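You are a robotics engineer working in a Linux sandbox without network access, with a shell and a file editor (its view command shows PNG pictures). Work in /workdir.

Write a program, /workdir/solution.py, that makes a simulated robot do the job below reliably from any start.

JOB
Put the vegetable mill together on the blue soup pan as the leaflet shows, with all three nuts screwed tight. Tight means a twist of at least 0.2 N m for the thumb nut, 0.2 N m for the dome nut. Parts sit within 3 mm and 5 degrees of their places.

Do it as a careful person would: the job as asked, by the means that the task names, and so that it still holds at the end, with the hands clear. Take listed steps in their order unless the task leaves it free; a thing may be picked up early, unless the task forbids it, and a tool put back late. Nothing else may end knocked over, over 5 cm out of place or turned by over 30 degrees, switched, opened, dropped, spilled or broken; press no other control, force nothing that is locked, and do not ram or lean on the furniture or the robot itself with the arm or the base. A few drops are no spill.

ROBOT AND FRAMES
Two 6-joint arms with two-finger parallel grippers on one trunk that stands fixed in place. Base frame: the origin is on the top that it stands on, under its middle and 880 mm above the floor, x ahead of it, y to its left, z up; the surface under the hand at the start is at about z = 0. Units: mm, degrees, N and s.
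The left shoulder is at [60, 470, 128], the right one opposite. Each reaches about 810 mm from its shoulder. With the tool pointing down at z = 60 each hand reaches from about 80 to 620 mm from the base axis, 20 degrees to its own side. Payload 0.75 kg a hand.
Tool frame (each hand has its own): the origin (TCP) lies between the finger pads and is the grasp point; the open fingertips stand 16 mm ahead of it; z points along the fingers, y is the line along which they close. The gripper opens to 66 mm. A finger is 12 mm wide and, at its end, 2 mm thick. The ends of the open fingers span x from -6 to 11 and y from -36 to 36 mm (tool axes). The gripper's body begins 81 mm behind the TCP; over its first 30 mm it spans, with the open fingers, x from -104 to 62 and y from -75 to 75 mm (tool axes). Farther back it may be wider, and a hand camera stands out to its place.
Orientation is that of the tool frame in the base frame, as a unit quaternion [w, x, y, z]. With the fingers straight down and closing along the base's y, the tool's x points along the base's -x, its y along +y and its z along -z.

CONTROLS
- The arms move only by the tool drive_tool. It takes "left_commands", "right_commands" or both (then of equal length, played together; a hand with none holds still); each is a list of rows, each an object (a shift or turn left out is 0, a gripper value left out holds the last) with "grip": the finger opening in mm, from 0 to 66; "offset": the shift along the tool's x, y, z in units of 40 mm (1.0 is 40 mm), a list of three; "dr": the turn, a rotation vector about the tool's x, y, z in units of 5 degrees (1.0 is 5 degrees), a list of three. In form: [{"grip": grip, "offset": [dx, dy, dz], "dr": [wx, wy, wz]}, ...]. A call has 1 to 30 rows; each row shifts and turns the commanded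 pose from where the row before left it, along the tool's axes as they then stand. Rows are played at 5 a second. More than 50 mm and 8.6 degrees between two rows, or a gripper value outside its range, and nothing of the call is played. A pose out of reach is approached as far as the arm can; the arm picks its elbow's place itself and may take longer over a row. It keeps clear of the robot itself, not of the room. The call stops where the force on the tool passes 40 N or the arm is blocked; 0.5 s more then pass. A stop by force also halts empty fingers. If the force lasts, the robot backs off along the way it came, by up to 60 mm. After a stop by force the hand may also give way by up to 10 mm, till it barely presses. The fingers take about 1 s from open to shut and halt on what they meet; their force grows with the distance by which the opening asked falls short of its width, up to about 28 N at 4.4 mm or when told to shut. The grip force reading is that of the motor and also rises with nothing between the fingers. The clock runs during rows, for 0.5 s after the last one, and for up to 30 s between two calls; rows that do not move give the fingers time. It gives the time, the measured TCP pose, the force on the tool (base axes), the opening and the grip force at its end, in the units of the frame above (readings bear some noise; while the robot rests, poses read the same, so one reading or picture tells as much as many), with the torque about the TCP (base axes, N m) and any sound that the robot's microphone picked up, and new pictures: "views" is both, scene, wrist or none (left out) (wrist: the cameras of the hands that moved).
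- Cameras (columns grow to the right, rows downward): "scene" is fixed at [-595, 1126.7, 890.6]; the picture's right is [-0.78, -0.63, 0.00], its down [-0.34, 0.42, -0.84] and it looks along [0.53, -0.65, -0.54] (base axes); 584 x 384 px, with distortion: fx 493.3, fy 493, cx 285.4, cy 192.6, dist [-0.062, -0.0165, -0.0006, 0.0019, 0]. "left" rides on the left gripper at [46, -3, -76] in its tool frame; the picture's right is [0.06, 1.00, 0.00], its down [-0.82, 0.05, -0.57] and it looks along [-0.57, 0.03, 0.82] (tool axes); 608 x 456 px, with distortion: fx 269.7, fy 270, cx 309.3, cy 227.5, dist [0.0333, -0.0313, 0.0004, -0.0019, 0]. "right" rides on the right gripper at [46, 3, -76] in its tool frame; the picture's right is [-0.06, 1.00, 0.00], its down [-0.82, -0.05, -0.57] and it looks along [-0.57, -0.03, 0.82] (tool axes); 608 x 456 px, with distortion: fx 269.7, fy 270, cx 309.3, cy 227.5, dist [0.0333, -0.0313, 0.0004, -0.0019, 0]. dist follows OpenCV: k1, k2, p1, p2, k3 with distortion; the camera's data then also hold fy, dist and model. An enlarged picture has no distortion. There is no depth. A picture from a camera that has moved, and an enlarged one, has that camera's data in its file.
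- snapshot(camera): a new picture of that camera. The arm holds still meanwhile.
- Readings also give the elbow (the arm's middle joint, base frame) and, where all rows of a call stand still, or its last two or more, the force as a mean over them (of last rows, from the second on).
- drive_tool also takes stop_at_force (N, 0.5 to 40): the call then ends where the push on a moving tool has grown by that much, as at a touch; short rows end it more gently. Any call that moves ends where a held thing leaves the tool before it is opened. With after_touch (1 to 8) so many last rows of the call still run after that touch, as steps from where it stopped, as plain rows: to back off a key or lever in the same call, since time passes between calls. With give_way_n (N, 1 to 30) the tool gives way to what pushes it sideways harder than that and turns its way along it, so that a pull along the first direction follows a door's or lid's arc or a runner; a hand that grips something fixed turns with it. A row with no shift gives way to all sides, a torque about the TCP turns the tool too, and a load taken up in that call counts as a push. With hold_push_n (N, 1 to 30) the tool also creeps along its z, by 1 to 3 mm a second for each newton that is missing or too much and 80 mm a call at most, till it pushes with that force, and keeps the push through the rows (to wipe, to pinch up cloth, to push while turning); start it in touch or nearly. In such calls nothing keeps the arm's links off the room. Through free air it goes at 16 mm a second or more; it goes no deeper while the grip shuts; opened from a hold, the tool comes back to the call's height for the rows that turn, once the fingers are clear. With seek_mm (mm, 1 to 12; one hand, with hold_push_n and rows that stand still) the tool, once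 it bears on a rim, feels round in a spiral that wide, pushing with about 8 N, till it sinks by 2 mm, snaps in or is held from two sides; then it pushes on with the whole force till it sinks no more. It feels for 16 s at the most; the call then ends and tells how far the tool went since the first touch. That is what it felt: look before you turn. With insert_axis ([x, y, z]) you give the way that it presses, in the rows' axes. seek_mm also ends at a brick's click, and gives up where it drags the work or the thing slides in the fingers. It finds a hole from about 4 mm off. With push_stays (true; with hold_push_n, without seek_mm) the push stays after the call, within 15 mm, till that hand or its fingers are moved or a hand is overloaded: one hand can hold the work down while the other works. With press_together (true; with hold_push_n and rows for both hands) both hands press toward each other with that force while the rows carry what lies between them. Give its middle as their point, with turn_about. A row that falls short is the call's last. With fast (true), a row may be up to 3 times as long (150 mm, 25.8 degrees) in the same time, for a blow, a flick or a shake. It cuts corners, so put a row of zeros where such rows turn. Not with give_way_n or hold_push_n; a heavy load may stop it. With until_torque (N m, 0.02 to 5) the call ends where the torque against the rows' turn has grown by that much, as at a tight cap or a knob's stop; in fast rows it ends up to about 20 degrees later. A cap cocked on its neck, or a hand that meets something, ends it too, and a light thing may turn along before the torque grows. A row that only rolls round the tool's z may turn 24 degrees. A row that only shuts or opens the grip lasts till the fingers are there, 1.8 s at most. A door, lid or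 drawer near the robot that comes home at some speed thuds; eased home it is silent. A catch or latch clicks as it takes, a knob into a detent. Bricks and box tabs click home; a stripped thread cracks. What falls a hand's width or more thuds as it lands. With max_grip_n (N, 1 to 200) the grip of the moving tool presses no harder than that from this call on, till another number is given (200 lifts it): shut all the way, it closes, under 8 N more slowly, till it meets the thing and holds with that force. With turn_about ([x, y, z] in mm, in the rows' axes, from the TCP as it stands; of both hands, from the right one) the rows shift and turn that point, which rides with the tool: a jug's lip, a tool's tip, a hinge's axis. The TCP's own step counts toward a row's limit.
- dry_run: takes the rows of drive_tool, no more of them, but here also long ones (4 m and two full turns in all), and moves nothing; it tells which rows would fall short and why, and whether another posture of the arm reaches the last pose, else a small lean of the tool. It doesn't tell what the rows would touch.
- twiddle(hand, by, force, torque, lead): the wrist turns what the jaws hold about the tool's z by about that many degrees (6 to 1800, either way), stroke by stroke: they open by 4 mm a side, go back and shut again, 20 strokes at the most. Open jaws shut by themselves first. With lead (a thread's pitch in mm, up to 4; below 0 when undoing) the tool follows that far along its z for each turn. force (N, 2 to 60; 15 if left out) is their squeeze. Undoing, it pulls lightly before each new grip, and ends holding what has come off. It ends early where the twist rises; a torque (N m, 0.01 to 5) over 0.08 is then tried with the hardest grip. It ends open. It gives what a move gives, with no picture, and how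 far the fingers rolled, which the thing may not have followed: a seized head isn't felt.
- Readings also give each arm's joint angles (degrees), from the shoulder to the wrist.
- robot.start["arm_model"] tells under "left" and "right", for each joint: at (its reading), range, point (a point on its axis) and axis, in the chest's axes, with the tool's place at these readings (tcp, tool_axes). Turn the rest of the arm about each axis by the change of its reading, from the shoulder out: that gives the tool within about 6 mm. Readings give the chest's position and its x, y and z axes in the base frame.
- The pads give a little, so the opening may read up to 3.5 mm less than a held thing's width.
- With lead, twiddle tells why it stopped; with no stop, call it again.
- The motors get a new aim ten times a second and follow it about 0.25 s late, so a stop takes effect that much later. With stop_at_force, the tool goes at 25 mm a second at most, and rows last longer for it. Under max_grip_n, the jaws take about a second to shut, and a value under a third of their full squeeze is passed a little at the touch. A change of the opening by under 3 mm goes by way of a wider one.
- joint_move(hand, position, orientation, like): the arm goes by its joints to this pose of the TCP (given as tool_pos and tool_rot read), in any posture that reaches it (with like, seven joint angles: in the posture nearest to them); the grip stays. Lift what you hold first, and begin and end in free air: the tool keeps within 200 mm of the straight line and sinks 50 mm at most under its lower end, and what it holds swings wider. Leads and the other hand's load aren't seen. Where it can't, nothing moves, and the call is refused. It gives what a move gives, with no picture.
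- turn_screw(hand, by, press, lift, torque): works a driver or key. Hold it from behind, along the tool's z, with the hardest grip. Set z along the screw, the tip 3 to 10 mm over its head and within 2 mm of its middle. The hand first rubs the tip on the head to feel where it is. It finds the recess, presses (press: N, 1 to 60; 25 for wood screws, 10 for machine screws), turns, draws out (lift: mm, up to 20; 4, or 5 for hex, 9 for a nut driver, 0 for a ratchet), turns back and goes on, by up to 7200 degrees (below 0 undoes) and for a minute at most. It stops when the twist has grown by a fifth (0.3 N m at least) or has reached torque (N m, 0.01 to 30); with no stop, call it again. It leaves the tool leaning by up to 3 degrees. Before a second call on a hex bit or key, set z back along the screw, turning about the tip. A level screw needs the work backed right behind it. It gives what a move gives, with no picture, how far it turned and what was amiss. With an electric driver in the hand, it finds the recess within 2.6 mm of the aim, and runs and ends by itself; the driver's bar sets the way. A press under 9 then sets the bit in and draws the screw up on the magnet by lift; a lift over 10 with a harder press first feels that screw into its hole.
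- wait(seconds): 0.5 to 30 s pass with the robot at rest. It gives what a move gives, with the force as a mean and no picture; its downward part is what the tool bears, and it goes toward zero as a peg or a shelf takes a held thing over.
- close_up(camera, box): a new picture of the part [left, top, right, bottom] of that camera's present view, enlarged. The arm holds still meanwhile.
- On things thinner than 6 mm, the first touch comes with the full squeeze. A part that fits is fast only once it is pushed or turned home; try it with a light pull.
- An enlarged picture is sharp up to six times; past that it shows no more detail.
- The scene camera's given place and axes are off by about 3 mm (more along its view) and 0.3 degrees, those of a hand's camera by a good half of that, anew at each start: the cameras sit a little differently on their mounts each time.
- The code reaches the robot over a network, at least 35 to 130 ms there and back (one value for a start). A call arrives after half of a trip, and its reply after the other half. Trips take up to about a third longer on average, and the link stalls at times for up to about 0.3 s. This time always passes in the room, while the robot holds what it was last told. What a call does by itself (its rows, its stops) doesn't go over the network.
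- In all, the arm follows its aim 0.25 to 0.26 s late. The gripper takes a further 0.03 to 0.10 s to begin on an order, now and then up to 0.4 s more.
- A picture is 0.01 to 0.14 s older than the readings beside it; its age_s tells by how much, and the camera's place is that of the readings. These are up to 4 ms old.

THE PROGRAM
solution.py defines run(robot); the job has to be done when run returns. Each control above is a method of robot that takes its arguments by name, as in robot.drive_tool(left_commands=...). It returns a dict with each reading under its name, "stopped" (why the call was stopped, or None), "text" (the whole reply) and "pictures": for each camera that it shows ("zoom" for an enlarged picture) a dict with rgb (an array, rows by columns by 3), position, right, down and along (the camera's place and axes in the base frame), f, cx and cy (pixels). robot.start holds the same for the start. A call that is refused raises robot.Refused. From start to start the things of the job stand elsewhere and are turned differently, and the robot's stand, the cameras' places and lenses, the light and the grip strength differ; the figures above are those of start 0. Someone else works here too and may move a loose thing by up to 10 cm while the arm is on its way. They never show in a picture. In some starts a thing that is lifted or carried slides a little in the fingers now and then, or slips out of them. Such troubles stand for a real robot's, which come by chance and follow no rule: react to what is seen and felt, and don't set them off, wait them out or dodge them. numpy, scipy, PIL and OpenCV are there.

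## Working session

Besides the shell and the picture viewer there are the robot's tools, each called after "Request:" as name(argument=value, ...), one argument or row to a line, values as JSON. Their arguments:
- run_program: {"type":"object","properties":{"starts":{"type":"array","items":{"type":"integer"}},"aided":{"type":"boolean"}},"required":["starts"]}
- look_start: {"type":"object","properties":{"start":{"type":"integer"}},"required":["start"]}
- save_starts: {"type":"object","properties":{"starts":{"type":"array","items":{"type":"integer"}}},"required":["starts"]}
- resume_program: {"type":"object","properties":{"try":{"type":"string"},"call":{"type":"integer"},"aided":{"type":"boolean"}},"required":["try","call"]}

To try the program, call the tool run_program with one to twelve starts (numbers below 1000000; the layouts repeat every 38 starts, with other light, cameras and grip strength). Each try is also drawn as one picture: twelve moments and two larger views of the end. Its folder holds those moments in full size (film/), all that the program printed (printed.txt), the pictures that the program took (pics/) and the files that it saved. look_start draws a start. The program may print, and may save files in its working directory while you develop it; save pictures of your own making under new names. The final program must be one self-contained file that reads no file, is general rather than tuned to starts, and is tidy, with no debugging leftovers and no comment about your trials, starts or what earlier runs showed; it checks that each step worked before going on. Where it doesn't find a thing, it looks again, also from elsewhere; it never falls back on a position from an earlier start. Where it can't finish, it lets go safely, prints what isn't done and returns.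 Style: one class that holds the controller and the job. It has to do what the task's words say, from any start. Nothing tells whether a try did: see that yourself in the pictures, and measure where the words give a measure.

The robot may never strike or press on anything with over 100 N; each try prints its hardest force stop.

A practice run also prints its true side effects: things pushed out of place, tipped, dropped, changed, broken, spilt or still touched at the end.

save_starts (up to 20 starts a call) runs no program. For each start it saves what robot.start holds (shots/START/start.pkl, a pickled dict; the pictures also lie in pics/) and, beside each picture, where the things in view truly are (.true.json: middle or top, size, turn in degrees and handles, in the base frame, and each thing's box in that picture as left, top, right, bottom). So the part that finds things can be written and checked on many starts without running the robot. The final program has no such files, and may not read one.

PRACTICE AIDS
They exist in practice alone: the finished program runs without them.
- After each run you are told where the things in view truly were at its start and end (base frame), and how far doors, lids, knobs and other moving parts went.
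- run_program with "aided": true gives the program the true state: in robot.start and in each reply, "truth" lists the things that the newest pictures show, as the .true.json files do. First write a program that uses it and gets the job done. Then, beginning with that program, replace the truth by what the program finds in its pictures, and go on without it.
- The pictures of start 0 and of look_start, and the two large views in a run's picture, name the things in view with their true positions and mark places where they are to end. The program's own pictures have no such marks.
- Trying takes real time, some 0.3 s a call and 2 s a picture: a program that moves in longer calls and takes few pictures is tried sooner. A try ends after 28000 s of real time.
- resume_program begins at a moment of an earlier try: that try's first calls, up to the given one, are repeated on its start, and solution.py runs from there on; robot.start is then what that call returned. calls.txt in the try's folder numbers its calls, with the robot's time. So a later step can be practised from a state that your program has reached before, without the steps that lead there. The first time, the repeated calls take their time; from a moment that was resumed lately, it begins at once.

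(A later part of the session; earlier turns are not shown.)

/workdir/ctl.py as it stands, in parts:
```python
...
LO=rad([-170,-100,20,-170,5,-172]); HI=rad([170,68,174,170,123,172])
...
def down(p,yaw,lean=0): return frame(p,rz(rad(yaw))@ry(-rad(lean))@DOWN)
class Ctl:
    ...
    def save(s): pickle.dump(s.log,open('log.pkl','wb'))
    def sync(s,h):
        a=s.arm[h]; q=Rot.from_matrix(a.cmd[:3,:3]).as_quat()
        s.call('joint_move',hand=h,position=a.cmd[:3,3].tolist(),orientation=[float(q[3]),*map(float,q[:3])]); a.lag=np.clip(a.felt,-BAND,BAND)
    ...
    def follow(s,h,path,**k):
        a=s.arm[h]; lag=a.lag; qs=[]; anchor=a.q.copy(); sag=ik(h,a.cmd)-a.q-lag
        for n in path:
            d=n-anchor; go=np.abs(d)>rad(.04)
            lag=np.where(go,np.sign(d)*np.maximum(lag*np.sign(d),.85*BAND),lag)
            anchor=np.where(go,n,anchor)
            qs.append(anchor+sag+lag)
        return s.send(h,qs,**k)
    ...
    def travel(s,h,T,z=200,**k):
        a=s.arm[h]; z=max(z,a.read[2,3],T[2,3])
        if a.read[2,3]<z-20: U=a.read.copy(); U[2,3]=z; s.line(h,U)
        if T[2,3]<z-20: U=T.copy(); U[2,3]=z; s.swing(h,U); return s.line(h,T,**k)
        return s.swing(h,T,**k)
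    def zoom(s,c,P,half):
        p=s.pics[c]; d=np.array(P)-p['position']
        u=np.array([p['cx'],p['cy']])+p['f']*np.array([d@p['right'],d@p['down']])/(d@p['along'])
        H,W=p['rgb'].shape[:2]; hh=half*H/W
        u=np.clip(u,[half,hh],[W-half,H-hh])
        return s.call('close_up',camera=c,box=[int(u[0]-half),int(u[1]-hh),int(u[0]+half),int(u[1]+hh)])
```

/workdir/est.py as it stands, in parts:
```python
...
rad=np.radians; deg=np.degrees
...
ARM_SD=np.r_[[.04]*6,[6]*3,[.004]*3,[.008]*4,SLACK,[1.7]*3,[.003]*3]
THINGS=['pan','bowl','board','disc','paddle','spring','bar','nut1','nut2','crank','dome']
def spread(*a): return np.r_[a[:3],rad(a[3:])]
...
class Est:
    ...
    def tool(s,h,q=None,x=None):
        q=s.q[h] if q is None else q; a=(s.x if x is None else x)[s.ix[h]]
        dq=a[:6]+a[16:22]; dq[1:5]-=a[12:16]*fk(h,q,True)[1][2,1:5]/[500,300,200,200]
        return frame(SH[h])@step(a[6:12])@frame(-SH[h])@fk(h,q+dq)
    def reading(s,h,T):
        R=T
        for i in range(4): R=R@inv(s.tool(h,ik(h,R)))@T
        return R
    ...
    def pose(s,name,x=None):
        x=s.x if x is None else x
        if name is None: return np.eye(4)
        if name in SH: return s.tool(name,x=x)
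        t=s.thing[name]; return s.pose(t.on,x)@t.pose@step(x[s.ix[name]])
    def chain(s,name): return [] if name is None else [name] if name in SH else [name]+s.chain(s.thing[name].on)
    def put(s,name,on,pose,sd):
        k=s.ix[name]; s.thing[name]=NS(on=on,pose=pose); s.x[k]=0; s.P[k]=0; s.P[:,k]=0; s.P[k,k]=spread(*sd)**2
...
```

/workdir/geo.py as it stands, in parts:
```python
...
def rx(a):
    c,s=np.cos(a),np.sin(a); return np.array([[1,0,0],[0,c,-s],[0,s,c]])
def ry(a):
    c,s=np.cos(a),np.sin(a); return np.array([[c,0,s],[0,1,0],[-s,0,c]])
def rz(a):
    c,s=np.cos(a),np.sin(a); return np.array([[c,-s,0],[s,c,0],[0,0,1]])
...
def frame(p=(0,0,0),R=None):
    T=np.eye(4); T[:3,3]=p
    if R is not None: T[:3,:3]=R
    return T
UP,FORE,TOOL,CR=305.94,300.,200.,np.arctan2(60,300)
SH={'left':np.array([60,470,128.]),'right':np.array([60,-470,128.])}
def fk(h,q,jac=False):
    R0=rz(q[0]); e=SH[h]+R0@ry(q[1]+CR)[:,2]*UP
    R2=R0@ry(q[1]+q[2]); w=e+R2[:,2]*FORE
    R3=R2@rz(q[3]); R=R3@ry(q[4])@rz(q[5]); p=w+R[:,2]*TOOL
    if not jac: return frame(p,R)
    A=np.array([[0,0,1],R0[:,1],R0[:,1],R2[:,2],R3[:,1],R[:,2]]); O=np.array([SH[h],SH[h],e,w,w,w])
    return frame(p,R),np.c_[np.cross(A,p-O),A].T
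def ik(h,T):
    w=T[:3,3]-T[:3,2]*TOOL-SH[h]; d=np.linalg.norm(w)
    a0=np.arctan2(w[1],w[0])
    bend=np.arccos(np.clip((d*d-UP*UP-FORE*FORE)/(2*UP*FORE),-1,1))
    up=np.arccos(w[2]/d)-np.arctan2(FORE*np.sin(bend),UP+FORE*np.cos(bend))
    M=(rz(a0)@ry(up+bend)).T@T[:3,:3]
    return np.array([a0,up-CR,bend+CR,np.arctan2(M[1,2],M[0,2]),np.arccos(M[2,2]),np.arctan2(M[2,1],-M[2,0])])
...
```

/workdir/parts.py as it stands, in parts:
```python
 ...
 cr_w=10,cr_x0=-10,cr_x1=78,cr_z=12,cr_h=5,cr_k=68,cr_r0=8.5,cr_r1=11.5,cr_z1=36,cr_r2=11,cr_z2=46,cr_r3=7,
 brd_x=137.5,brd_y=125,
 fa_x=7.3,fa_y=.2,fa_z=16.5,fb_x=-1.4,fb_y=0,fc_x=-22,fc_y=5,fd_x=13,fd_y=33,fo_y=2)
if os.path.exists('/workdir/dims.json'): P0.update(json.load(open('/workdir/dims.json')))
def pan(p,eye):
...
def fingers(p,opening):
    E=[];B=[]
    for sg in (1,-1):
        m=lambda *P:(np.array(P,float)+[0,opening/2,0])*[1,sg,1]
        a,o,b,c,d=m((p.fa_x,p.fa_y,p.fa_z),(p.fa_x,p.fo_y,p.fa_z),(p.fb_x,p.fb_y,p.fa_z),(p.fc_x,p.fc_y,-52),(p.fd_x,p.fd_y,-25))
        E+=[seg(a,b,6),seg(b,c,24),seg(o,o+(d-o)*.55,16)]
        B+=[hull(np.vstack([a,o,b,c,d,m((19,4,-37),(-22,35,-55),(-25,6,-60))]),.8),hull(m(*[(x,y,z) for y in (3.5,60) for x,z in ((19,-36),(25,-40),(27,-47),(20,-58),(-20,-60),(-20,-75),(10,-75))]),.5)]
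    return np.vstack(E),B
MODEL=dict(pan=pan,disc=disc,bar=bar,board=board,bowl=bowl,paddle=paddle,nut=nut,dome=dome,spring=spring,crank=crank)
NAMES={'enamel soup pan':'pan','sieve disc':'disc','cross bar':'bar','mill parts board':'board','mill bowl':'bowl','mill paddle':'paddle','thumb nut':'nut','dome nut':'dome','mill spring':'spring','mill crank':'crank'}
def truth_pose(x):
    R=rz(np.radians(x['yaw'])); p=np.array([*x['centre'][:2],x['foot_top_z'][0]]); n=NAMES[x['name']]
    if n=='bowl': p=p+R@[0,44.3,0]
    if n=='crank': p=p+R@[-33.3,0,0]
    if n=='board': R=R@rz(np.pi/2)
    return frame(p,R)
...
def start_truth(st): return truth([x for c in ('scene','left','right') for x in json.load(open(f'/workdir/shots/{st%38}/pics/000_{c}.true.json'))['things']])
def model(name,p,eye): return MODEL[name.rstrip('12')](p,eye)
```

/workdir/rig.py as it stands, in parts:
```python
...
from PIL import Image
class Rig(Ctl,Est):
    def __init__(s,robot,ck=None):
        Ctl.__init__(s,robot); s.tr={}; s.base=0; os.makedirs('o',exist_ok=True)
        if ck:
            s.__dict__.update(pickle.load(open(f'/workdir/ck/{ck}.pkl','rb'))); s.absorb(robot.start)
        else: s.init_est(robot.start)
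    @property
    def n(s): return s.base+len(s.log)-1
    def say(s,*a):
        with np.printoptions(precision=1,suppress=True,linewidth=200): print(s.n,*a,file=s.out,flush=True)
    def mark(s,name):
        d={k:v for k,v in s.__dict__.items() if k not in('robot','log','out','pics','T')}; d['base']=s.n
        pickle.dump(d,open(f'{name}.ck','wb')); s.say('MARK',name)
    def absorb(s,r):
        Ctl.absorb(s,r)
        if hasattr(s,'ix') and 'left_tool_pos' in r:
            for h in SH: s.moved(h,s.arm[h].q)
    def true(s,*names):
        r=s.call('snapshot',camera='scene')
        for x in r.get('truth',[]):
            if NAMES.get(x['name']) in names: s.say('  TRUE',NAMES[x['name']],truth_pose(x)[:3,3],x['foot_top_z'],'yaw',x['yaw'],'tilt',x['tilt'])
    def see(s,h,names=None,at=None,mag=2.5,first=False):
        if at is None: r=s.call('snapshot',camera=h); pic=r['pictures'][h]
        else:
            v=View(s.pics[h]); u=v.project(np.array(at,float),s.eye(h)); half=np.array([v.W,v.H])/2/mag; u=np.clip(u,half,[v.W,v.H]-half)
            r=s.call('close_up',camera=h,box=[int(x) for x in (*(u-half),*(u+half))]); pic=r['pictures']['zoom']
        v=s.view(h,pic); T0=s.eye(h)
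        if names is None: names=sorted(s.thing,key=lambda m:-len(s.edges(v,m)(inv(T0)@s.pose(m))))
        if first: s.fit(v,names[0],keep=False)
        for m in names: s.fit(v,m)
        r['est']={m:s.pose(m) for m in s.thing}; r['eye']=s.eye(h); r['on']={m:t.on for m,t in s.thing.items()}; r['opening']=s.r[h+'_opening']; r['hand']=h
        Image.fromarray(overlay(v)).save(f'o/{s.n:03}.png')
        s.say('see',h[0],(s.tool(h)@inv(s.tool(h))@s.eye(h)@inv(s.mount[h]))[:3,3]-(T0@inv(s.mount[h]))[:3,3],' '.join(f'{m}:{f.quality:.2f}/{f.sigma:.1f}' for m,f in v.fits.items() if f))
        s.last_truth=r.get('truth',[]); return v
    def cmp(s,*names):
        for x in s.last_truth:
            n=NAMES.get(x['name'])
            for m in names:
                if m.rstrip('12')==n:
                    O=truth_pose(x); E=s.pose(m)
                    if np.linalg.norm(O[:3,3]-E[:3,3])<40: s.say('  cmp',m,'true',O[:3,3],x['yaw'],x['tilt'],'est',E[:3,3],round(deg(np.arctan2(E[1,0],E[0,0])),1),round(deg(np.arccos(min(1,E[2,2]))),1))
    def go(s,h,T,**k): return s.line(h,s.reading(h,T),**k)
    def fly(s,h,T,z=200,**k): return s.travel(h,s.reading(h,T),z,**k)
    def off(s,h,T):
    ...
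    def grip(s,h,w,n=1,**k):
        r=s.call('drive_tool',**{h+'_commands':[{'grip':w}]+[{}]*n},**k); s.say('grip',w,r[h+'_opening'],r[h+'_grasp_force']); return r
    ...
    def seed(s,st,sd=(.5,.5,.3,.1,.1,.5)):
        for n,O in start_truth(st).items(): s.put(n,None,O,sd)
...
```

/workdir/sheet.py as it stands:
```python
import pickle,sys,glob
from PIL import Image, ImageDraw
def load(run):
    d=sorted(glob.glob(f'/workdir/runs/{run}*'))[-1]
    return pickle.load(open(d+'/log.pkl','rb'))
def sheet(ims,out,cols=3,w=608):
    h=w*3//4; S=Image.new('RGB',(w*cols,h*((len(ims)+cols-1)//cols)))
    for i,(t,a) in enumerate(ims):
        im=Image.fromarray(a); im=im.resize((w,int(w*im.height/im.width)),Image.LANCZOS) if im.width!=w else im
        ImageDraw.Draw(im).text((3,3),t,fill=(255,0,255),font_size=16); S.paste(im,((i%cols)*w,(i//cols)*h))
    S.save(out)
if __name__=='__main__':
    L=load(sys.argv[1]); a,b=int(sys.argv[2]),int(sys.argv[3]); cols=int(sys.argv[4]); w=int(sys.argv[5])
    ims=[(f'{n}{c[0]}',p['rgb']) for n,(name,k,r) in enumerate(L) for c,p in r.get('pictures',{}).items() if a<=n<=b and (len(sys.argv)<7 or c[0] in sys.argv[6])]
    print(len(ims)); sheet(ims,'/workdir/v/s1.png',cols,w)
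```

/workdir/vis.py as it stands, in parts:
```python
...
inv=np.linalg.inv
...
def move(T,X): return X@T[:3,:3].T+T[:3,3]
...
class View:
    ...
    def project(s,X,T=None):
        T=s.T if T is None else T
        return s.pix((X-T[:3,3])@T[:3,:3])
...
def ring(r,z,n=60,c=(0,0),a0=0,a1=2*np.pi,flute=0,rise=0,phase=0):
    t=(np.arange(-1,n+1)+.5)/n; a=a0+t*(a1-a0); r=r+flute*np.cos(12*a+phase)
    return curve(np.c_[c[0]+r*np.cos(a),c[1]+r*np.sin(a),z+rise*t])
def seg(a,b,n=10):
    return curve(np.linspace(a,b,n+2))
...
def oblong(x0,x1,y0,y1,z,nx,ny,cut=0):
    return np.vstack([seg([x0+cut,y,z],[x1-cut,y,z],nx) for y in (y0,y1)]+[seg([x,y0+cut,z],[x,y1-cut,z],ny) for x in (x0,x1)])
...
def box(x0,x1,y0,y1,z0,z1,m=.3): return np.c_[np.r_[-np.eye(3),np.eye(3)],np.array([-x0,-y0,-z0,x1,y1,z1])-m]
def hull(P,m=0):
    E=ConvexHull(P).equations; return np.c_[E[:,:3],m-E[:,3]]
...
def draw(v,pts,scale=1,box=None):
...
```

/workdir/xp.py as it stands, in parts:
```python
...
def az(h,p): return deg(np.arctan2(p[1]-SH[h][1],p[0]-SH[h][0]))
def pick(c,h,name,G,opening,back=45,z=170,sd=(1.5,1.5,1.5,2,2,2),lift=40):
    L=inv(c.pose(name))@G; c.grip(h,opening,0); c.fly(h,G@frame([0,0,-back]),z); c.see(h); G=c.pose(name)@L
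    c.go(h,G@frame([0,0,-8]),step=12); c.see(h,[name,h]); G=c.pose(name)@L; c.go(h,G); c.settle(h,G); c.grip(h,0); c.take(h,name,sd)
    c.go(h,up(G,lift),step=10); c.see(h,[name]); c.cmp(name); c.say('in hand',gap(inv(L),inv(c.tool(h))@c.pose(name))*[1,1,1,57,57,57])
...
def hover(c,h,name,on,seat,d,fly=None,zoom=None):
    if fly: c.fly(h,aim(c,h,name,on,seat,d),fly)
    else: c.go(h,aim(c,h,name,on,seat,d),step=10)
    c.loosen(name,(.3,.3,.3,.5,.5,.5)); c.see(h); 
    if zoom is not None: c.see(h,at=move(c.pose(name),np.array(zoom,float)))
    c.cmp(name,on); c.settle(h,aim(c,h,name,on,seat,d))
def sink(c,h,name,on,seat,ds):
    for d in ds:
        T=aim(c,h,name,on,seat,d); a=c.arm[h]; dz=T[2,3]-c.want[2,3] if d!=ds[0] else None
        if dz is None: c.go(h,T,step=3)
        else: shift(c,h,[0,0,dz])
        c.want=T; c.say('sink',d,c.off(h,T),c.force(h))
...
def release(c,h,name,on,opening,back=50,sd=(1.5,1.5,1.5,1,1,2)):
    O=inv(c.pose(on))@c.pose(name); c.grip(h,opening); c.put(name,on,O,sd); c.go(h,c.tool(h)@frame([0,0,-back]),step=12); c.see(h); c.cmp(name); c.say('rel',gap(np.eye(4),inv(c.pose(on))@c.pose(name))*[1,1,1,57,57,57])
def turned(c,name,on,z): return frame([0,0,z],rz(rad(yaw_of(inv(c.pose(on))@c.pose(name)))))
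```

```bash
cd /workdir; d=$(ls -d runs/* | tail -1); echo $d; cat $d/out.txt
```

```text
runs/015_start0
81 grip 36 36.0 0.1
85 see l [ 0.2 -0.   1.5] paddle:0.74/1.5 bar:0.78/1.2 nut2:0.85/1.1 board:0.83/1.4 nut1:0.71/1.0
87 see l [-0.3  0.   0.1] paddle:0.73/0.8 left:0.78/1.6
92 settle 3 [ 0.8 -0.2 -0.6 -0.3 -0.2  0.1]
93 grip 0 9.9 27.5
95 see l [0. 0. 0.] paddle:0.73/0.7
95   cmp paddle true [432.  21.  37.] 90.0 0 est [431.5  21.1  36.1] 89.7 0.5
95 in hand [-0.2 -0.   0.4  0.1  0.6 -0.3]
96 see l [-0. -0.  0.] paddle:0.73/2.1
99 see l [0.5 0.  0.6] bowl:0.09/0.6 bar:0.81/0.9 paddle:0.72/0.7 nut2:0.80/0.9 dome:0.59/3.4 nut1:0.78/0.3 board:0.63/1.0 disc:0.01/0.2
99   cmp paddle true [363. 220. 193.] 89.0 0 est [363.6 220.2 192.4] 89.3 0.7
102 settle 3 [-0.2  0.1  0.3  0.  -0.  -0.1]
104 see l [0.  0.1 0.2] bowl:0.15/1.9 paddle:0.72/0.6 bar:0.84/0.3 disc:0.09/0.7 dome:0.71/1.9 board:0.70/1.0
104   cmp paddle true [361. 220. 138.] 90.0 0 est [361.8 220.5 137.7] 89.7 0.2
105 settle 1 [-0.1  0.5 -0.6  0.2 -0.1  0.1]
107 see l [0.2 0.  0.1] disc:0.11/1.1 paddle:0.70/0.4 bowl:0.14/0.8 dome:0.68/0.4 bar:0.85/1.5 board:0.84/1.3
108 see l [-0. -0.  0.] disc:0.10/1.0 paddle:0.72/1.6 bowl:0.22/0.6
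108   cmp paddle true [360. 218. 103.] 89.0 0 est [360.8 218.6 102. ] 89.5 0.4
110 settle 2 [-0.4 -0.3  0.6  0.  -0.  -0.2]
110 MARK p0
111 sink 18 [ 0.6  0.   2.7 -0.1 -0.2  0.3] [ 1.1 -0.2  2.9]
112 sink 15 [ 0.4 -0.2  2.3 -0.2 -0.2  0.2] [ 1.3 -0.1  3.8]
113 sink 12 [ 0.2 -0.2  2.2 -0.1 -0.3 -0.1] [ 0.5 -1.3  2.9]
114 sink 9 [ 0.2 -0.1  3.3 -0.2 -0.4 -0. ] [-1.3  1.2  8.3]
115 sink 6 [ 1.6  0.9  5.6 -0.2 -0.7 -0.1] [-2.5  3.4 10.3]
116 sink 3 [ 2.4  1.5  8.2 -0.2 -0.9  0. ] [-5.9  6.6 14.4]
117 sink 0 [ 3.1  1.1  9.7 -0.6 -1.2  0.3] [-4.2  5.7 17. ]
118 sink -3 [ 3.5  0.9 12.3 -0.7 -1.4  0.4] [-5.7  7.2 17.1]
119 sink -6 [ 3.9  0.4 14.3 -1.1 -1.6  0.5] [-5.3  7.5 19.2]
120   TRUE bowl [369.2 231.7  28. ] [28.0, 218.0] yaw -93.0 tilt 16
120   TRUE disc [373. 237.  64.] [64.0, 127.0] yaw 89.0 tilt 16
120   TRUE paddle [364. 221.  86.] [86.0, 193.0] yaw 86.0 tilt 2
121 grip 36 36.0 0.0
123 see l [0.5 0.1 0.2] paddle:0.63/7.6 bowl:0.15/1.0 disc:0.22/2.6 dome:0.70/0.4 bar:0.84/1.5 board:0.77/1.8
123   cmp paddle true [359. 221.  80.] 85.0 9 est [367.4 218.1  86.5] 90.1 2.1
123 rel [   0.8    5.8   13.3    1.6    2.5 -177.4]
124   TRUE bowl [368.2 231.7  27. ] [27.0, 219.0] yaw -93.0 tilt 16
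124   TRUE paddle [359. 221.  80.] [80.0, 198.0] yaw 85.0 tilt 9
125 see l [0. 0. 0.] paddle:0.66/7.5 bowl:0.16/1.1 disc:0.16/0.5
125 MARK paddle
130 see r [-2.  10.9 -2.3] bar:0.77/0.8 board:0.47/2.2 nut2:0.86/2.1 nut1:0.86/1.0 bowl:0.48/3.6 pan:0.73/4.3
131 see r [-0.  0.  0.] right:0.79/2.2
132 grip 40 40.0 0.2
135 see r [ 0.9 -7.3  1.2] spring:0.76/3.6 nut1:0.67/3.0 bar:0.78/3.3 board:0.55/1.5
137 see r [ 0.1 -0.6  0.5] spring:0.77/1.5 right:0.78/2.8
142 settle 3 [-0.6  0.3  2.1  0.1 -0.1  0. ]
143 grip 0 17.9 27.7
145 see r [ 0. -0. -0.] spring:0.75/0.7
145   cmp spring true [ 476. -138.   43.] 90.0 0 est [ 477.4 -138.4   43. ] 89.7 1.3
145 in hand [ 0.3 -0.9 -1.  -1.   0.8 -0. ]
149 see r [-2.  -1.7 -1.3] dome:0.61/2.5 board:0.61/4.2 spring:0.75/0.2 bar:0.59/3.3
```

View /workdir/runs/015_start0/film.png

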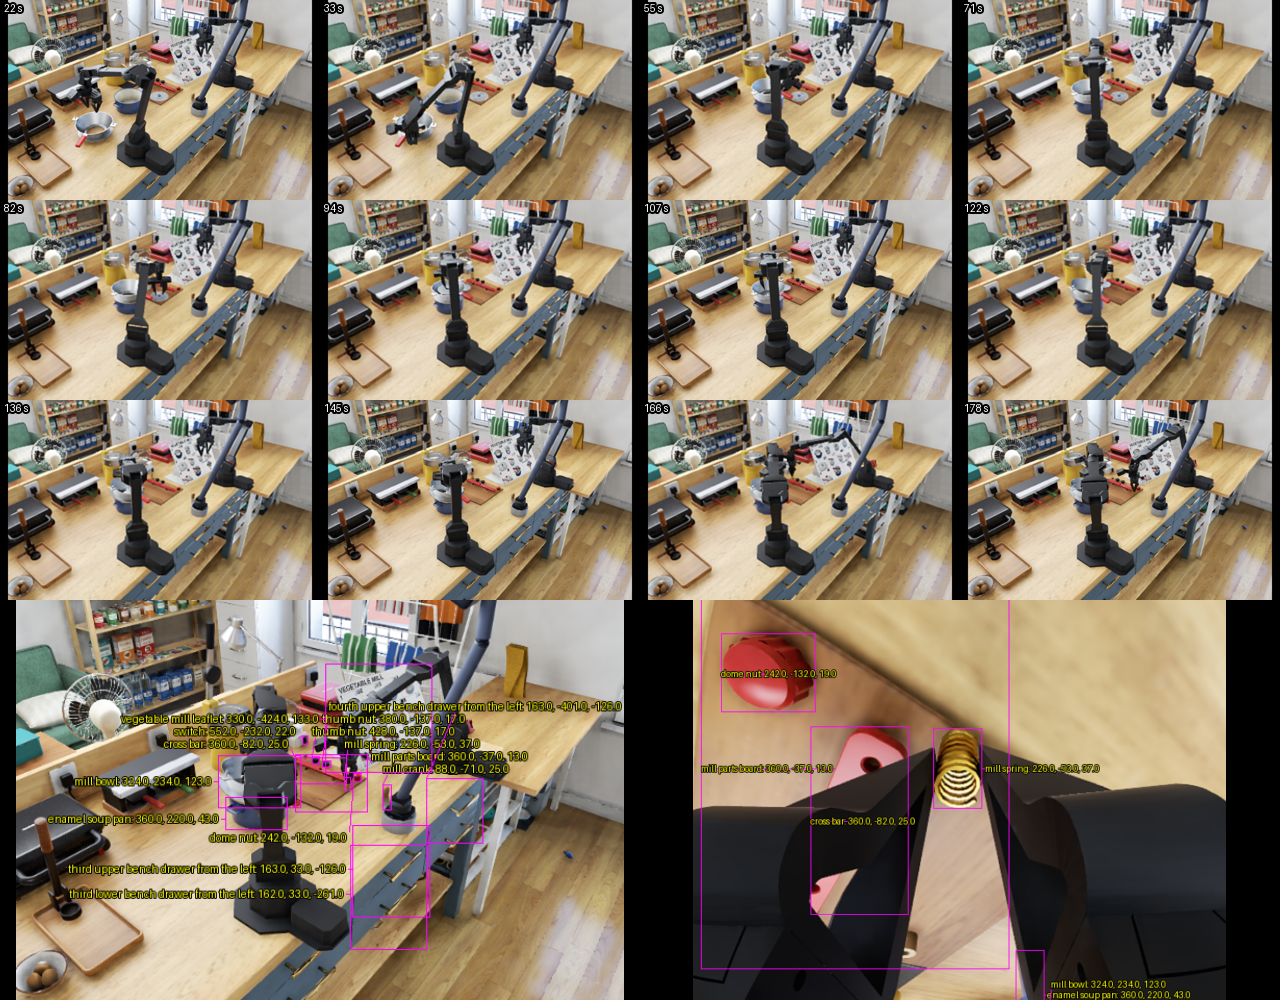

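```bash
cd /workdir; cat > solution.py <<'E'
import sys; sys.path.insert(0,'/workdir')
from xp import *
def run(robot):
    c=Rig(robot)
    try: job(c)
    finally: c.save()
def job(c):
    c.seed(0); h='left'; c.sync(h); c.sync('right')
    c.fly('right',down([150,-250,260],0))
    c.fly(h,down([330,220,200],0)); c.see(h,first=True); c.see(h,[h]); c.fly(h,down([330,40,190],-60)); c.see(h); c.fly(h,down([320,520,180],60)); c.see(h)
    p=np.array([330,700,300.]); cam=np.array(c.pics['scene']['position']); a=az(h,p); b=deg(np.arctan2(*(p-cam)[1::-1]))
    for yaw,g in ((b+90,66),(b,66),(b+180,25),(b-90,25)):
        c.grip(h,g,0); c.fly(h,down(p,yaw)); r=c.zoom('scene',p+[0,0,110],100); r['tool']=c.tool(h); r['q']=c.q[h]
E
```

```text
(no output)
```

Request:
run_program(
  starts=[0],
  aided=true,
)

```text
start 0: the program ran to its end; ended at 46 s after 27 calls; force stops 0; side effects: none; picture: runs/016_start0/film.png
truly, at the start (base frame, mm): enamel soup pan middle [360.0, 220.0, 43.0], turned -90.0 degrees; mill bowl middle [313.0, 549.0, 47.0], turned -154.0 degrees; sieve disc middle [288.0, 20.0, 18.0], turned 90.0 degrees; mill paddle middle [432.0, 20.0, 62.0], turned 90.0 degrees; mill spring middle [475.0, -138.0, 29.0], turned 90.0 degrees; cross bar middle [360.0, -83.0, 25.0], turned 0.0 degrees; mill crank middle [88.0, -71.0, 25.0], turned -55.0 degrees; thumb nut middle [428.0, -138.0, 17.0], turned 90.0 degrees; thumb nut middle [380.0, -138.0, 17.0], turned 90.0 degrees; dome nut middle [242.0, -132.0, 19.0], turned -36.0 degrees; mill parts board middle [360.0, -38.0, 13.0], turned -90.0 degrees; switch middle [552.0, -232.0, 22.0], turned to -7.0 degrees (shut -7.0, open 7.0); vegetable mill leaflet middle [322.0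, -421.0, 133.0], turned -96.0 degrees; lid middle [669.0, -220.0, 120.0], turned to -0.0 degrees (shut 0.0, open 88.0); switch middle [614.0, 242.0, 20.0], turned to -7.0 degrees (shut -7.0, open 7.0); reamer middle [670.0, 40.0, 171.0], turned to 0.0 degrees (shut 0.0, open 90.0)
truly, at the end (base frame, mm): enamel soup pan middle [360.0, 220.0, 43.0], turned -90.0 degrees; mill bowl middle [313.0, 549.0, 47.0], turned -154.0 degrees; sieve disc middle [288.0, 20.0, 18.0], turned 90.0 degrees; mill paddle middle [432.0, 20.0, 62.0], turned 90.0 degrees; mill spring middle [475.0, -138.0, 29.0], turned 90.0 degrees; cross bar middle [360.0, -83.0, 25.0], turned 0.0 degrees; mill crank middle [88.0, -71.0, 25.0], turned -55.0 degrees; thumb nut middle [428.0, -138.0, 17.0], turned 90.0 degrees; thumb nut middle [380.0, -138.0, 17.0], turned 90.0 degrees; dome nut middle [242.0, -132.0, 19.0], turned -36.0 degrees; lever middle [411.0, 820.0, 189.0], turned to 0.1 degrees (shut 0.0, open 85.0); vegetable mill leaflet middle [322.0, -421.0, 133.0], turned -96.0 degrees; nutcracker middle [335.0, 820.0, 34.0], turned -90.0 degrees; sandwich press switch middle [539.0, 650.0, 28.0], turned to -7.0 degrees (shut -7.0, open 7.0); walnut middle [284.0, 953.0, 23.0], turned 62.0 degrees; walnut middle [257.0, 952.0, 23.0], turned -54.0 degrees
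truly, parts that move: switch turns from -7 (shut) to 7 (open) degrees: -7 at the start, -7 to -7 on the way, -7 at the end; lid turns from 0 (shut) to 88 (open) degrees: -0 at the start, -0 to -0 on the way, -0 at the end; switch turns from -7 (shut) to 7 (open) degrees: -7 at the start, -7 to -7 on the way, -7 at the end; reamer turns from 0 (shut) to 90 (open) degrees: 0 at the start, 0 to 0 on the way, 0 at the end; switch turns from -7 (shut) to 7 (open) degrees: -7 at the start, -7 to -7 on the way, -7 at the end; third upper bench drawer from the left slides from 0 (shut) to 405 (open) mm: 0 at the start, 0 to 0 on the way, 0 at the end; sandwich press switch turns from -7 (shut) to 7 (open) degrees: -7 at the start, -7 to -7 on the way, -7 at the end; lever turns from 0 (shut) to 85 (open) degrees: 0.1 at the start, 0.1 to 0.1 on the way, 0.1 at the end
```

```bash
cd /workdir; cat > t_grip.py <<'E'
from vis import *
import sheet
L=sheet.load('016'); ims=[]
for name,k,r in L:
    if 'tool' in r:
        v=View(r['pictures']['zoom']); T=r['tool']; e=inv(T)@v.T[:,3]; ax=0 if abs(e[1])>abs(e[0]) else 1
        im=cv2.resize((255*(v.rgb/255.)**.6).astype(np.uint8),None,fx=1.5,fy=1.5,interpolation=cv2.INTER_CUBIC)
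        for a in range(-120,121,20):
            for z in range(-240,21,20):
                X=np.zeros(3); X[ax]=a; X[2]=z; u=(v.project(move(T,X))*1.5).astype(int); cv2.circle(im,tuple(map(int,u)),2 if a%100==0 or z%100==0 else 1,(0,255,0) if a>0 else (255,255,0),-1)
        ims.append((f'{"xy"[ax]} eye {e[:3].round()}',im[:,150:760]))
from PIL import Image
Image.fromarray(np.hstack([i for _,i in ims[:3]])).save('v/s1.png'); print([t for t,_ in ims])
E
python3 t_grip.py
```

```text
['x eye [ 1.000e+00  1.026e+03 -5.890e+02]', 'y eye [1016.    4. -589.]', 'y eye [-1020.     8.  -590.]', 'x eye [   18. -1013.  -597.]']
```

View /workdir/v/s1.png

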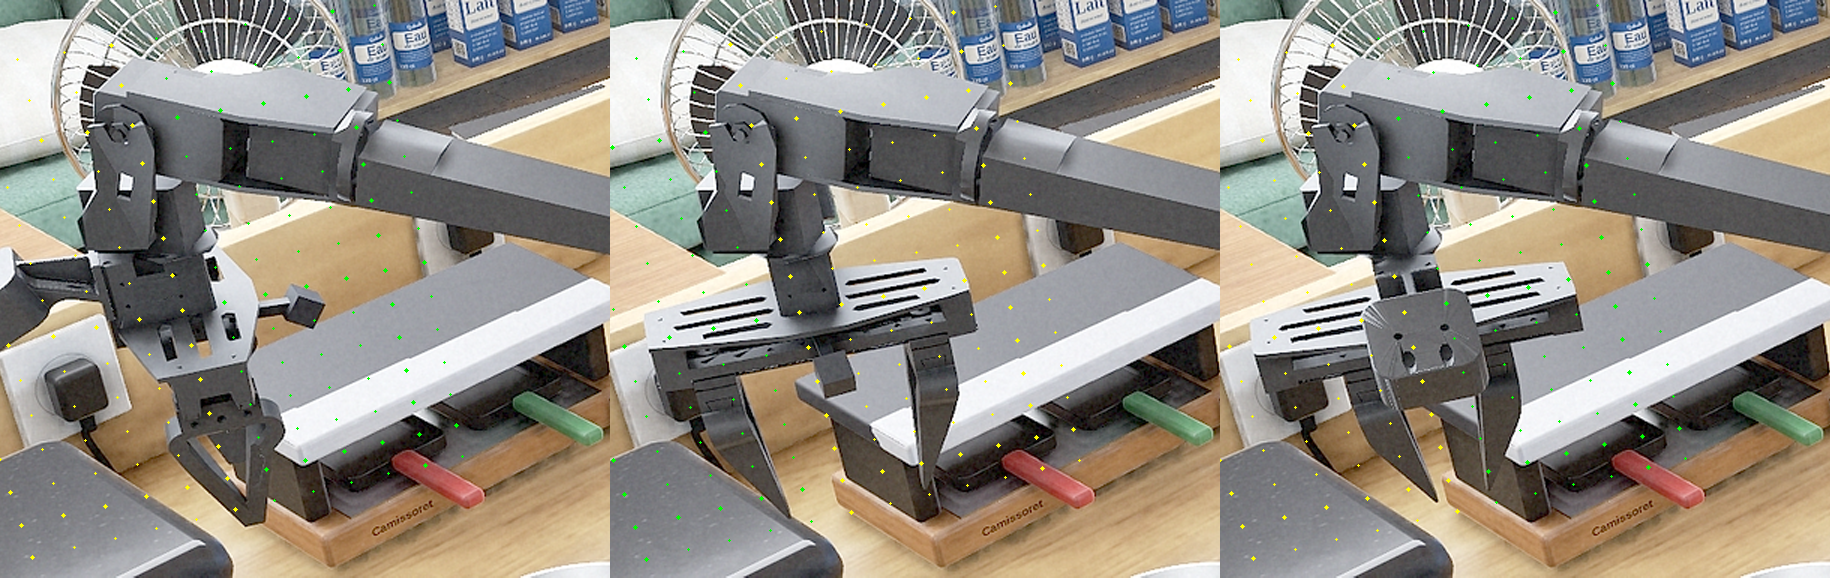

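```bash
cd /workdir; python3 - <<'E'
from parts import *
import json
for st in range(38):
    th={}
    for c in ('scene','left','right'):
        for x in json.load(open(f'shots/{st}/pics/000_{c}.true.json'))['things']: th[x['name'],tuple(x['centre'])]=x
    T=start_truth(st); b=T['board'][:3,3]
    lf=[x for x in th.values() if 'leaflet' in x['name']]
    oth=[]
    for x in th.values():
        if x['name'] in NAMES or 'leaflet' in x['name'] or 'size' not in x or x['centre'][2]<0: continue
        C=np.array([[i*x['size'][0]/2,j*x['size'][1]/2,0] for i in(1,-1) for j in (1,-1)])@rz(np.radians(x['yaw'])).T+x['centre']
        if C[:,0].min()<560 and C[:,1].min()<900 and C[:,1].max()>-400: oth.append(f"{x['name'][:10]}:x{C[:,0].min():.0f},y{C[:,1].min():.0f}..{C[:,1].max():.0f},z{x['foot_top_z'][1]:.0f}")
    d=lambda n,h: int(np.hypot(*(T[n][:2,3]-SH[h][:2]))) if n in T else 0
    print(st,b[:2].astype(int),'lf',[(np.array(x['centre'][:2])-b[:2]).astype(int).tolist()+[int(x['yaw'])] for x in lf],'pan',T['pan'][:2,3].astype(int),int(np.degrees(np.arctan2(T['pan'][1,0],T['pan'][0,0]))),d('pan','left'),d('pan','right'),'pad',d('paddle','left'),'bar',d('bar','left'),*oth)
E
```

```text
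0 [360 -38] lf [[-38, -383, -96]] pan [360 220] -90 390 752 pad 583 bar 629
1 [360 -88] lf [[-7, -371, -92]] pan [332 178] -84 399 702 pad 623 bar 673
2 [310 -38] lf [] pan [330 222] -92 366 742 pad 553 bar 606 citrus pre:x450,y-38..118,z216 egg cooker:x508,y-306..-134,z74
3 [360 -38] lf [[-11, -353, -92]] pan [360 220] -90 390 752 pad 583 bar 629
4 [360  12] lf [[7, -366, -91]] pan [360 270] -90 360 798 pad 546 bar 585 raclette p:x554,y320..408,z56
5 [310 -38] lf [[-16, -365, -85]] pan [313 242] -177 340 755 pad 553 bar 606
6 [310 112] lf [[-12, -379, -91]] pan [310 370] -90 269 876 pad 440 bar 474 raclette p:x504,y420..508,z56 raclette p:x504,y532..620,z56
7 [360 -88] lf [[-29, -366, -93]] pan [360 170] -90 424 706 pad 623 bar 673 citrus pre:x500,y-88..68,z216
8 [360  12] lf [[7, -374, -98]] pan [360 270] -90 360 798 pad 546 bar 585 egg cooker:x558,y-256..-84,z74
9 [ 360 -138] lf [[-28, -356, -90]] pan [349 148] 176 432 682 pad 663 bar 718 raclette p:x554,y170..258,z56 citrus pre:x500,y-138..18,z216
10 [310  62] lf [[-7, -370, -89]] pan [310 320] -90 291 828 pad 475 bar 517 waffle iro:x494,y-525..-315,z86
11 [360 -38] lf [[4, -358, -86]] pan [360 220] -90 390 752 pad 583 bar 629
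12 [ 360 -138] lf [[7, -360, -95]] pan [360 120] -90 460 661 pad 663 bar 718 egg cooker:x558,y-406..-234,z74Traceback (most recent call last):
  File "<stdin>", line 7, in <module>
KeyError: 'board'
```

```bash
cd /workdir; cat > lay.py <<'E'
from parts import *
import json
def things(st):
    th={}
    for c in ('scene','left','right'):
        for x in json.load(open(f'/workdir/shots/{st%38}/pics/000_{c}.true.json'))['things']: th[x['name'],tuple(x['centre'])]=x
    return list(th.values())
E
python3 - <<'E'
from lay import *
for st in range(13,38):
    th=things(st); T=start_truth(st); b=T['board'][:3,3] if 'board' in T else T['bar'][:3,3]+[0,45,0]
    lf=[x for x in th if 'leaflet' in x['name']]; oth=[]
    for x in th:
        if x['name'] in NAMES or 'leaflet' in x['name'] or 'size' not in x or x['centre'][2]<0: continue
        C=np.array([[i*x['size'][0]/2,j*x['size'][1]/2,0] for i in(1,-1) for j in (1,-1)])@rz(np.radians(x['yaw'])).T+x['centre']
        if C[:,0].min()<b[0]+190 and C[:,1].min()<900 and C[:,1].max()>-400 and 'citrus' not in x['name']: oth.append(f"{x['name'][:10]}:x{C[:,0].min():.0f},y{C[:,1].min():.0f}..{C[:,1].max():.0f},z{x['foot_top_z'][1]:.0f}")
    d=lambda n,h: int(np.hypot(*(T[n][:2,3]-SH[h][:2]))) if n in T else 0
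    print(st,b[:2].astype(int),*[(np.array(x['centre'][:2])-b[:2]).astype(int).tolist()+[int(x['yaw'])] for x in lf],'pan',T['pan'][:2,3].astype(int),int(np.degrees(np.arctan2(T['pan'][1,0],T['pan'][0,0]))),d('pan','left'),d('pan','right'),'pad',d('paddle','left'),'bar',d('bar','left'),*oth,[n for n in ('bowl','disc','paddle','spring','bar','nut1','nut2','crank','dome') if n not in T] or '')
E
```

```text
13 [360  12] [-44, -383, -110] pan [353 294] -87 341 818 pad 546 bar 585 
14 [360 -38] [-2, -363, -93] pan [374 239] -92 389 775 pad 583 bar 629 
15 [360  12] [-2, -376, -80] pan [360 270] -90 360 798 pad 546 bar 585 
16 [360 -38] [-38, -365, -87] pan [209 238] -155 275 723 pad 583 bar 629 
17 [ 360 -238] [-42, -372, -84] pan [360  32] -85 530 584 pad 748 bar 810 nutcracker:x205,y545..695,z68 
18 [360 -38] [-6, -382, -93] pan [331 241] -90 354 760 pad 583 bar 629 
19 [310 112] [-4, -363, -88] pan [333 379] -87 287 891 pad 444 bar 474 waffle iro:x494,y-475..-265,z86 ['spring']
20 [360  62] [10, -361, -87] pan [297 345] 4 267 848 pad 510 bar 543 ['nut2']
21 [310 112] [8, -369, -87] pan [294 386] -3 248 887 pad 440 bar 474 
22 [360 -38] [-24, -365, -98] pan [285 240] 29 321 744 pad 583 bar 629 
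23 [360 -88] [-14, -369, -89] pan [360 170] -90 424 706 pad 623 bar 673 
24 [360 -38] [-2, -362, -87] pan [360 220] -90 390 752 pad 583 bar 629 
25 [310  62] pan [299 308] -173 288 813 pad 475 bar 517 
26 [310 -88] [4, -370, -97] pan [310 170] -90 390 687 pad 594 bar 652 
27 [360 -88] [-10, -369, -94] pan [345 199] -89 393 727 pad 623 bar 673 
28 [ 360 -138] [-24, -377, -97] pan [373 123] -88 467 670 pad 663 bar 718 
29 [310 -88] [-21, -367, -96] pan [291 174] -1 375 684 pad 594 bar 652 
30 [310 -88] [2, -366, -89] pan [310 170] -90 390 687 pad 594 bar 652 
31 [360 -38] [-30, -370, -100] pan [360 220] -90 390 752 pad 583 bar 629 
32 [ 360 -138] [-46, -370, -93] pan [360 120] -90 460 661 pad 663 bar 718 
33 [360  62] [9, -370, -92] pan [361 322] -92 335 847 pad 510 bar 543 
34 [360 -88] [-29, -357, -89] pan [360 170] -90 424 706 pad 623 bar 673 
35 [360 -38] [5, -381, -89] pan [360 220] -90 390 752 pad 583 bar 629 
36 [360 -38] [-31, -362, -90] pan [388 234] 177 404 776 pad 583 bar 629 ['nut2']
37 [ 360 -138] [-1, -373, -89] pan [360 120] -90 460 661 pad 663 bar 718 ['dome']
```

```bash
cd /workdir; python3 - <<'E'
from lay import *
print([x for x in things(0) if 'leaflet' in x['name']])
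import json
d=json.load(open('dims.json')); d.update(fd_x=19,fd_y=22); json.dump(d,open('dims.json','w'))
s=open('parts.py').read()
s=s.replace("(p.fd_x,p.fd_y,-25)","(p.fd_x,p.fd_y,-40)").replace("seg(o,o+(d-o)*.55,16)","seg(o,o+(d-o)*.7,16)").replace("(-22,35,-55)","(-22,24,-55)")
s=s.replace("for y in (3.5,60) for x,z","for y in (3.5,27) for x,z")
s=s.replace("MODEL=dict(pan=pan,","""def leaflet(p,eye):
    R=rx(np.radians(63)); E=oblong(-210,210,0,297,0,40,30)
    return [np.c_[E[:,:3]@R.T,E[:,3:]@R.T]],[],[hull(np.array([[x,y,z] for x in (-209,209) for y in (1,296) for z in (-.5,-3)])@R.T)]
MODEL=dict(leaflet=leaflet,pan=pan,""")
s=s.replace("NAMES={","NAMES={'vegetable mill leaflet':'leaflet',").replace("    if n=='board': R","    if n=='leaflet': p=p+R@[0,-96,0]\n    if n=='board': R")
open('parts.py','w').write(s)
s=open('est.py').read()
s=s.replace("'crank','dome']","'crank','dome','leaflet']")
open('est.py','w').write(s)
E
python3 - <<'E'
import sys; sys.path.insert(0,'/workdir')
from est import *
import pickle,sheet
ims=[]
for st in (1,13,17,5):
    S=pickle.load(open(f'/workdir/shots/{st}/start.pkl','rb')); v=View(S['pictures']['scene']); O=start_truth(st)['leaflet']
    u=v.project(move(O,leaflet(P,0)[0][0][:,:3])); c=u.mean(0).astype(int); c=np.clip(c,[100,75],[484,309])
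    ims.append((str(st),draw(v,[(u,(255,0,0))],2.2,(c[0]-100,c[1]-75,c[0]+100,c[1]+75))))
sheet.sheet(ims,'/workdir/v/s1.png',4,440)
E
```

```text
[{'name': 'vegetable mill leaflet', 'centre': [322.0, -421.0, 133.0], 'size': [420.0, 193.0, 265.0], 'yaw': -96.0, 'tilt': 0, 'foot_top_z': [0.0, 265.0], 'box': [-39, 4, 232, 417]}]
```

View /workdir/v/s1.png

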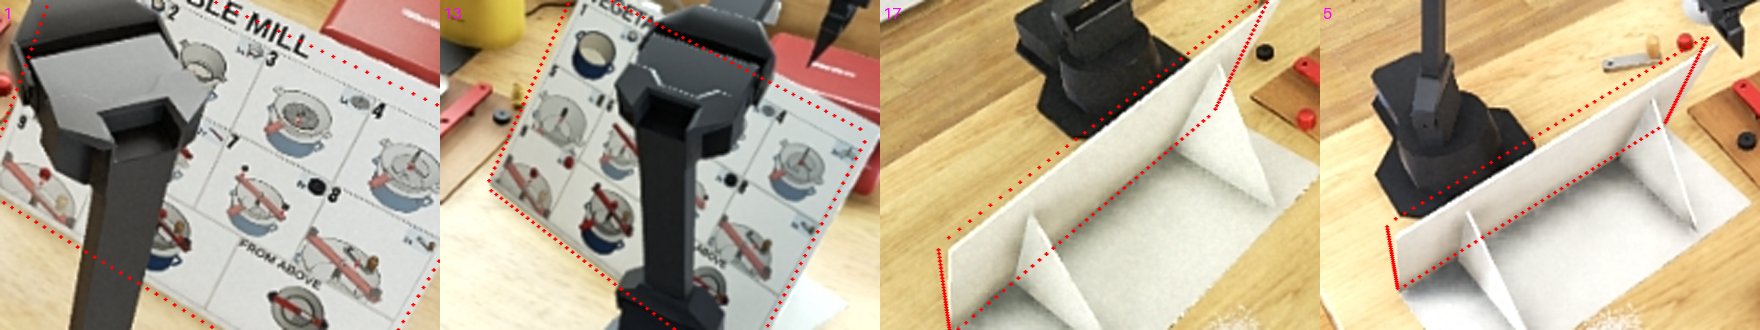

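```bash
cd /workdir; python3 - <<'E'
s=open('parts.py').read()
s=s.replace("R=rx(np.radians(63)); E=oblong(-210,210,0,297,0,40,30)","R=rx(np.radians(p.lf_a)); E=oblong(-210,210,p.lf_0,p.lf_1,0,40,30)").replace("brd_x=137.5,","lf_a=58,lf_0=2,lf_1=308,brd_x=137.5,")
open('parts.py','w').write(s)
E
cat > plan.py <<'E'
from est import *
from ctl import LO,HI
BODY=[box(-30,30,-75,75,-110,-81,0),box(30,64,-12,12,-97,-73,0),box(-104,-30,-24,24,-140,-81,0),box(-35,35,-35,35,-235,-110,0)]
def outline(name):
    X=np.vstack(model(name,P,np.array([900,300,400.]))[0])[:,:3]; X=X[np.isfinite(X).all(1)]
    extra={'pan':[ring(85,z) for z in (0,30,60)],'bowl':[ring(62+.6*(z-12),z) for z in (25,40,55)],'paddle':[ring(30,25,16),ring(56,25,40)],'crank':[ring(8,50,8,(66,0))],
           'leaflet':[seg([x,0,0],[x,163,261],14) for x in range(-210,211,30)]+[seg([x,0,0],[x,193,0],12) for x in (-210,210)]}.get(name,[])
    X=np.vstack([X]+[e[:,:3] for e in extra]); return X[np.unique(np.floor(X/7),axis=0,return_index=True)[1]]
OUTLINE={n:outline(n) for n in THINGS}
def planes(blocks):
    n=max(map(len,blocks)); return np.array([np.vstack([B,np.repeat(B[:1],n-len(B),0)]) for B in blocks])
def hand_blocks(opening):
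    B=[]
    for sg in (1,-1):
        B.append(hull(np.array([(x,sg*(opening/2+y),z) for z,xs,t in ((16,(-4,9),2.5),(-45,(-22,27),25),(-81,(-22,22),28)) for x in xs for y in (0,t)])))
    return B+BODY
def clearance(h,q,T,blocks,X):
    Y=(X-T[:3,3])@T[:3,:3]; Y=Y[np.linalg.norm(Y,axis=1)<330]; d=99.
    for B in blocks:
        if len(Y): d=min(d,(Y@B[:,:3].T-B[:,3]).max(1).min())
    elbow=SH[h]+rz(q[0])@ry(q[1]+CR)[:,2]*UP
    for a,b,r in ((T[:3,3]-TOOL*T[:3,2],elbow,36),(elbow,SH[h],45)):
        u=b-a; t=np.clip((X-a)@u/(u@u),0,1); d=min(d,np.linalg.norm(X-a-t[:,None]*u,axis=1).min()-r)
    return d
def reachable(h,T,margin=2):
    q=ik(h,T); return np.linalg.norm(T[:3,3]-TOOL*T[:3,2]-SH[h])<598 and (q>LO+rad(margin)).all() and (q<HI-rad(margin)).all()
def raised(h,q,z):
    T=fk(h,q); w=T[:3,3]-TOOL*T[:3,2]-SH[h]; u=w.copy(); u[2]+=max(0,z-T[2,3])
    u[:2]*=min(1,np.sqrt(max(max(585,np.linalg.norm(w))**2-u[2]**2,1e4))/np.hypot(*u[:2]))
    return np.clip(ik(h,frame(T[:3,3]+u-w,T[:3,:3])),LO,HI)
def between(h,a,b,mm=20):
    n=int(np.ceil(max(1e-9,(np.abs(b-a)*[550,550,400,250,250,120]).max()/mm)))
    return [a+(b-a)*t for t in np.arange(1,n+1)/n]
class Plan:
    def cloud(s,skip=()):
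        X=[move(s.pose(m),OUTLINE[m]) for m in s.thing if m not in skip and s.chain(m)[-1] not in SH]
        if 'board' in s.thing:
            x=s.pose('board')[0,3]
            X+=[np.array([(x+(185 if z<110 else 215),y,z) for y in range(-450,900,30) for z in range(20,300,30)])]
        return np.vstack(X)
    def blocks(s,h):
        B=hand_blocks(s.r[h+'_opening'])
        for m,t in s.thing.items():
            if t.on==h:
                X=OUTLINE[m]; b=box(*np.c_[X.min(0),X.max(0)].ravel(),0); T=inv(s.tool(h))@s.pose(m); n=b[:,:3]@T[:3,:3].T
                B.append(np.c_[n,b[:,3]+n@T[:3,3]])
        return B
    def route(s,h,goal):
        X=s.cloud(); B=s.blocks(h); a=s.q[h]; b=ik(h,s.reading(h,goal)); room=lambda q: clearance(h,q,s.tool(h,q),B,X)
        need=min(25,room(a)-2,room(b)-2); za,zb=fk(h,a)[2,3],fk(h,b)[2,3]; best=(-1e9,None)
        for z in [0,*np.arange(min(za,zb)+25,420,25)]:
            for mid in (0,1):
                via=[a,raised(h,a,z),raised(h,b,z),b]
                if mid: via.insert(2,raised(h,(via[1]+via[2])/2,z+90))
                path=[q for u,w in zip(via,via[1:]) for q in between(h,u,w)]; d=1e9
                for q in path[::-1]:
                    d=min(d,room(q))
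                    if d<best[0]: break
                if d>best[0]: best=(d,via)
                if d>=need: return via,d
        return best[1],best[0]
E
python3 - <<'E'
s=open('/workdir/rig.py').read()
s=s.replace("from est import *","from plan import *").replace("class Rig(Ctl,Est):","class Rig(Ctl,Est,Plan):")
s=s.replace("    def fly(s,h,T,z=200,**k): return s.travel(h,s.reading(h,T),z,**k)","""    def fly(s,h,T,z=None,**k):
        t=time.time(); via,d=s.route(h,T); s.say('route',round(d),[int(fk(h,q)[2,3]) for q in via],round(time.time()-t,1),deg(via[-1]).round())
        return s.follow(h,[q for u,w in zip(via,via[1:]) if np.abs(u-w).max()>1e-4 for q in between(h,u,w,40)] or via[-1:],**k)""")
s=s.replace("if m.rstrip('12')==n:","if m and m.rstrip('12')==n:")
s=s.replace("s.absorb(robot.start)\n        else","s.absorb(robot.start)\n            if 'leaflet' not in s.ix: s.ix['leaflet']=np.arange(6)+len(s.x); s.x=np.pad(s.x,(0,6)); s.P=np.pad(s.P,(0,6)); s.put('leaflet',None,start_truth(0)['leaflet'],(5,5,1,1,1,2))\n        else")
open('/workdir/rig.py','w').write(s)
E
cat > solution.py <<'E'
import sys; sys.path.insert(0,'/workdir')
from xp import *
def run(robot):
    c=Rig(robot,'disc')
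    try: job(c)
    finally: c.save()
def job(c):
    h='left'; D=c.pose('paddle')[:3,3]; G=down(D+[0,0,70],-15,20); c.say(clearance(h,ik(h,G),G,hand_blocks(36),c.cloud(['paddle'])))
    pick(c,h,'paddle',G,36,back=45,lift=30); seat=frame([0,0,5],rz(rad(150)))
    hover(c,h,'paddle','bowl',seat,110,fly=255);hover(c,h,'paddle','bowl',seat,60); hover(c,h,'paddle','bowl',seat,26,zoom=(0,0,20)); c.mark('p0'); sink(c,h,'paddle','bowl',seat,(18,15,12,9,6,3,0,-3,-6)); c.true('paddle','bowl','disc')
    release(c,h,'paddle','bowl',36); c.true('paddle','bowl'); c.see(h,at=c.pose('paddle')[:3,3]+[0,0,80]); c.mark('paddle')
    c.fly(h,down([200,330,260],0),260)
    h='right'; c.fly(h,down([250,-100,200],40)); c.see(h,first=True); c.see(h,[h]); c.fly(h,down([300,-120,150],-20)); c.see(h)
    D=c.pose('spring')[:3,3]; G=max((down(D+[0,0,36],y) for y in range(-120,180,10)),key=lambda G:clearance(h,ik(h,G),G,hand_blocks(40),c.cloud(['spring'])))
    pick(c,h,'spring',G,40)
    seat=frame([190,30,0])@turned(c,'spring',None,0); hover(c,h,'spring',None,seat,15,fly=170); sink(c,h,'spring',None,seat,(4,1,-2)); release(c,h,'spring',None,40); c.true('spring')
    c.fly(h,down([150,-250,260],0)); c.mark('spring0')
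E
```

```text
(no output)
```

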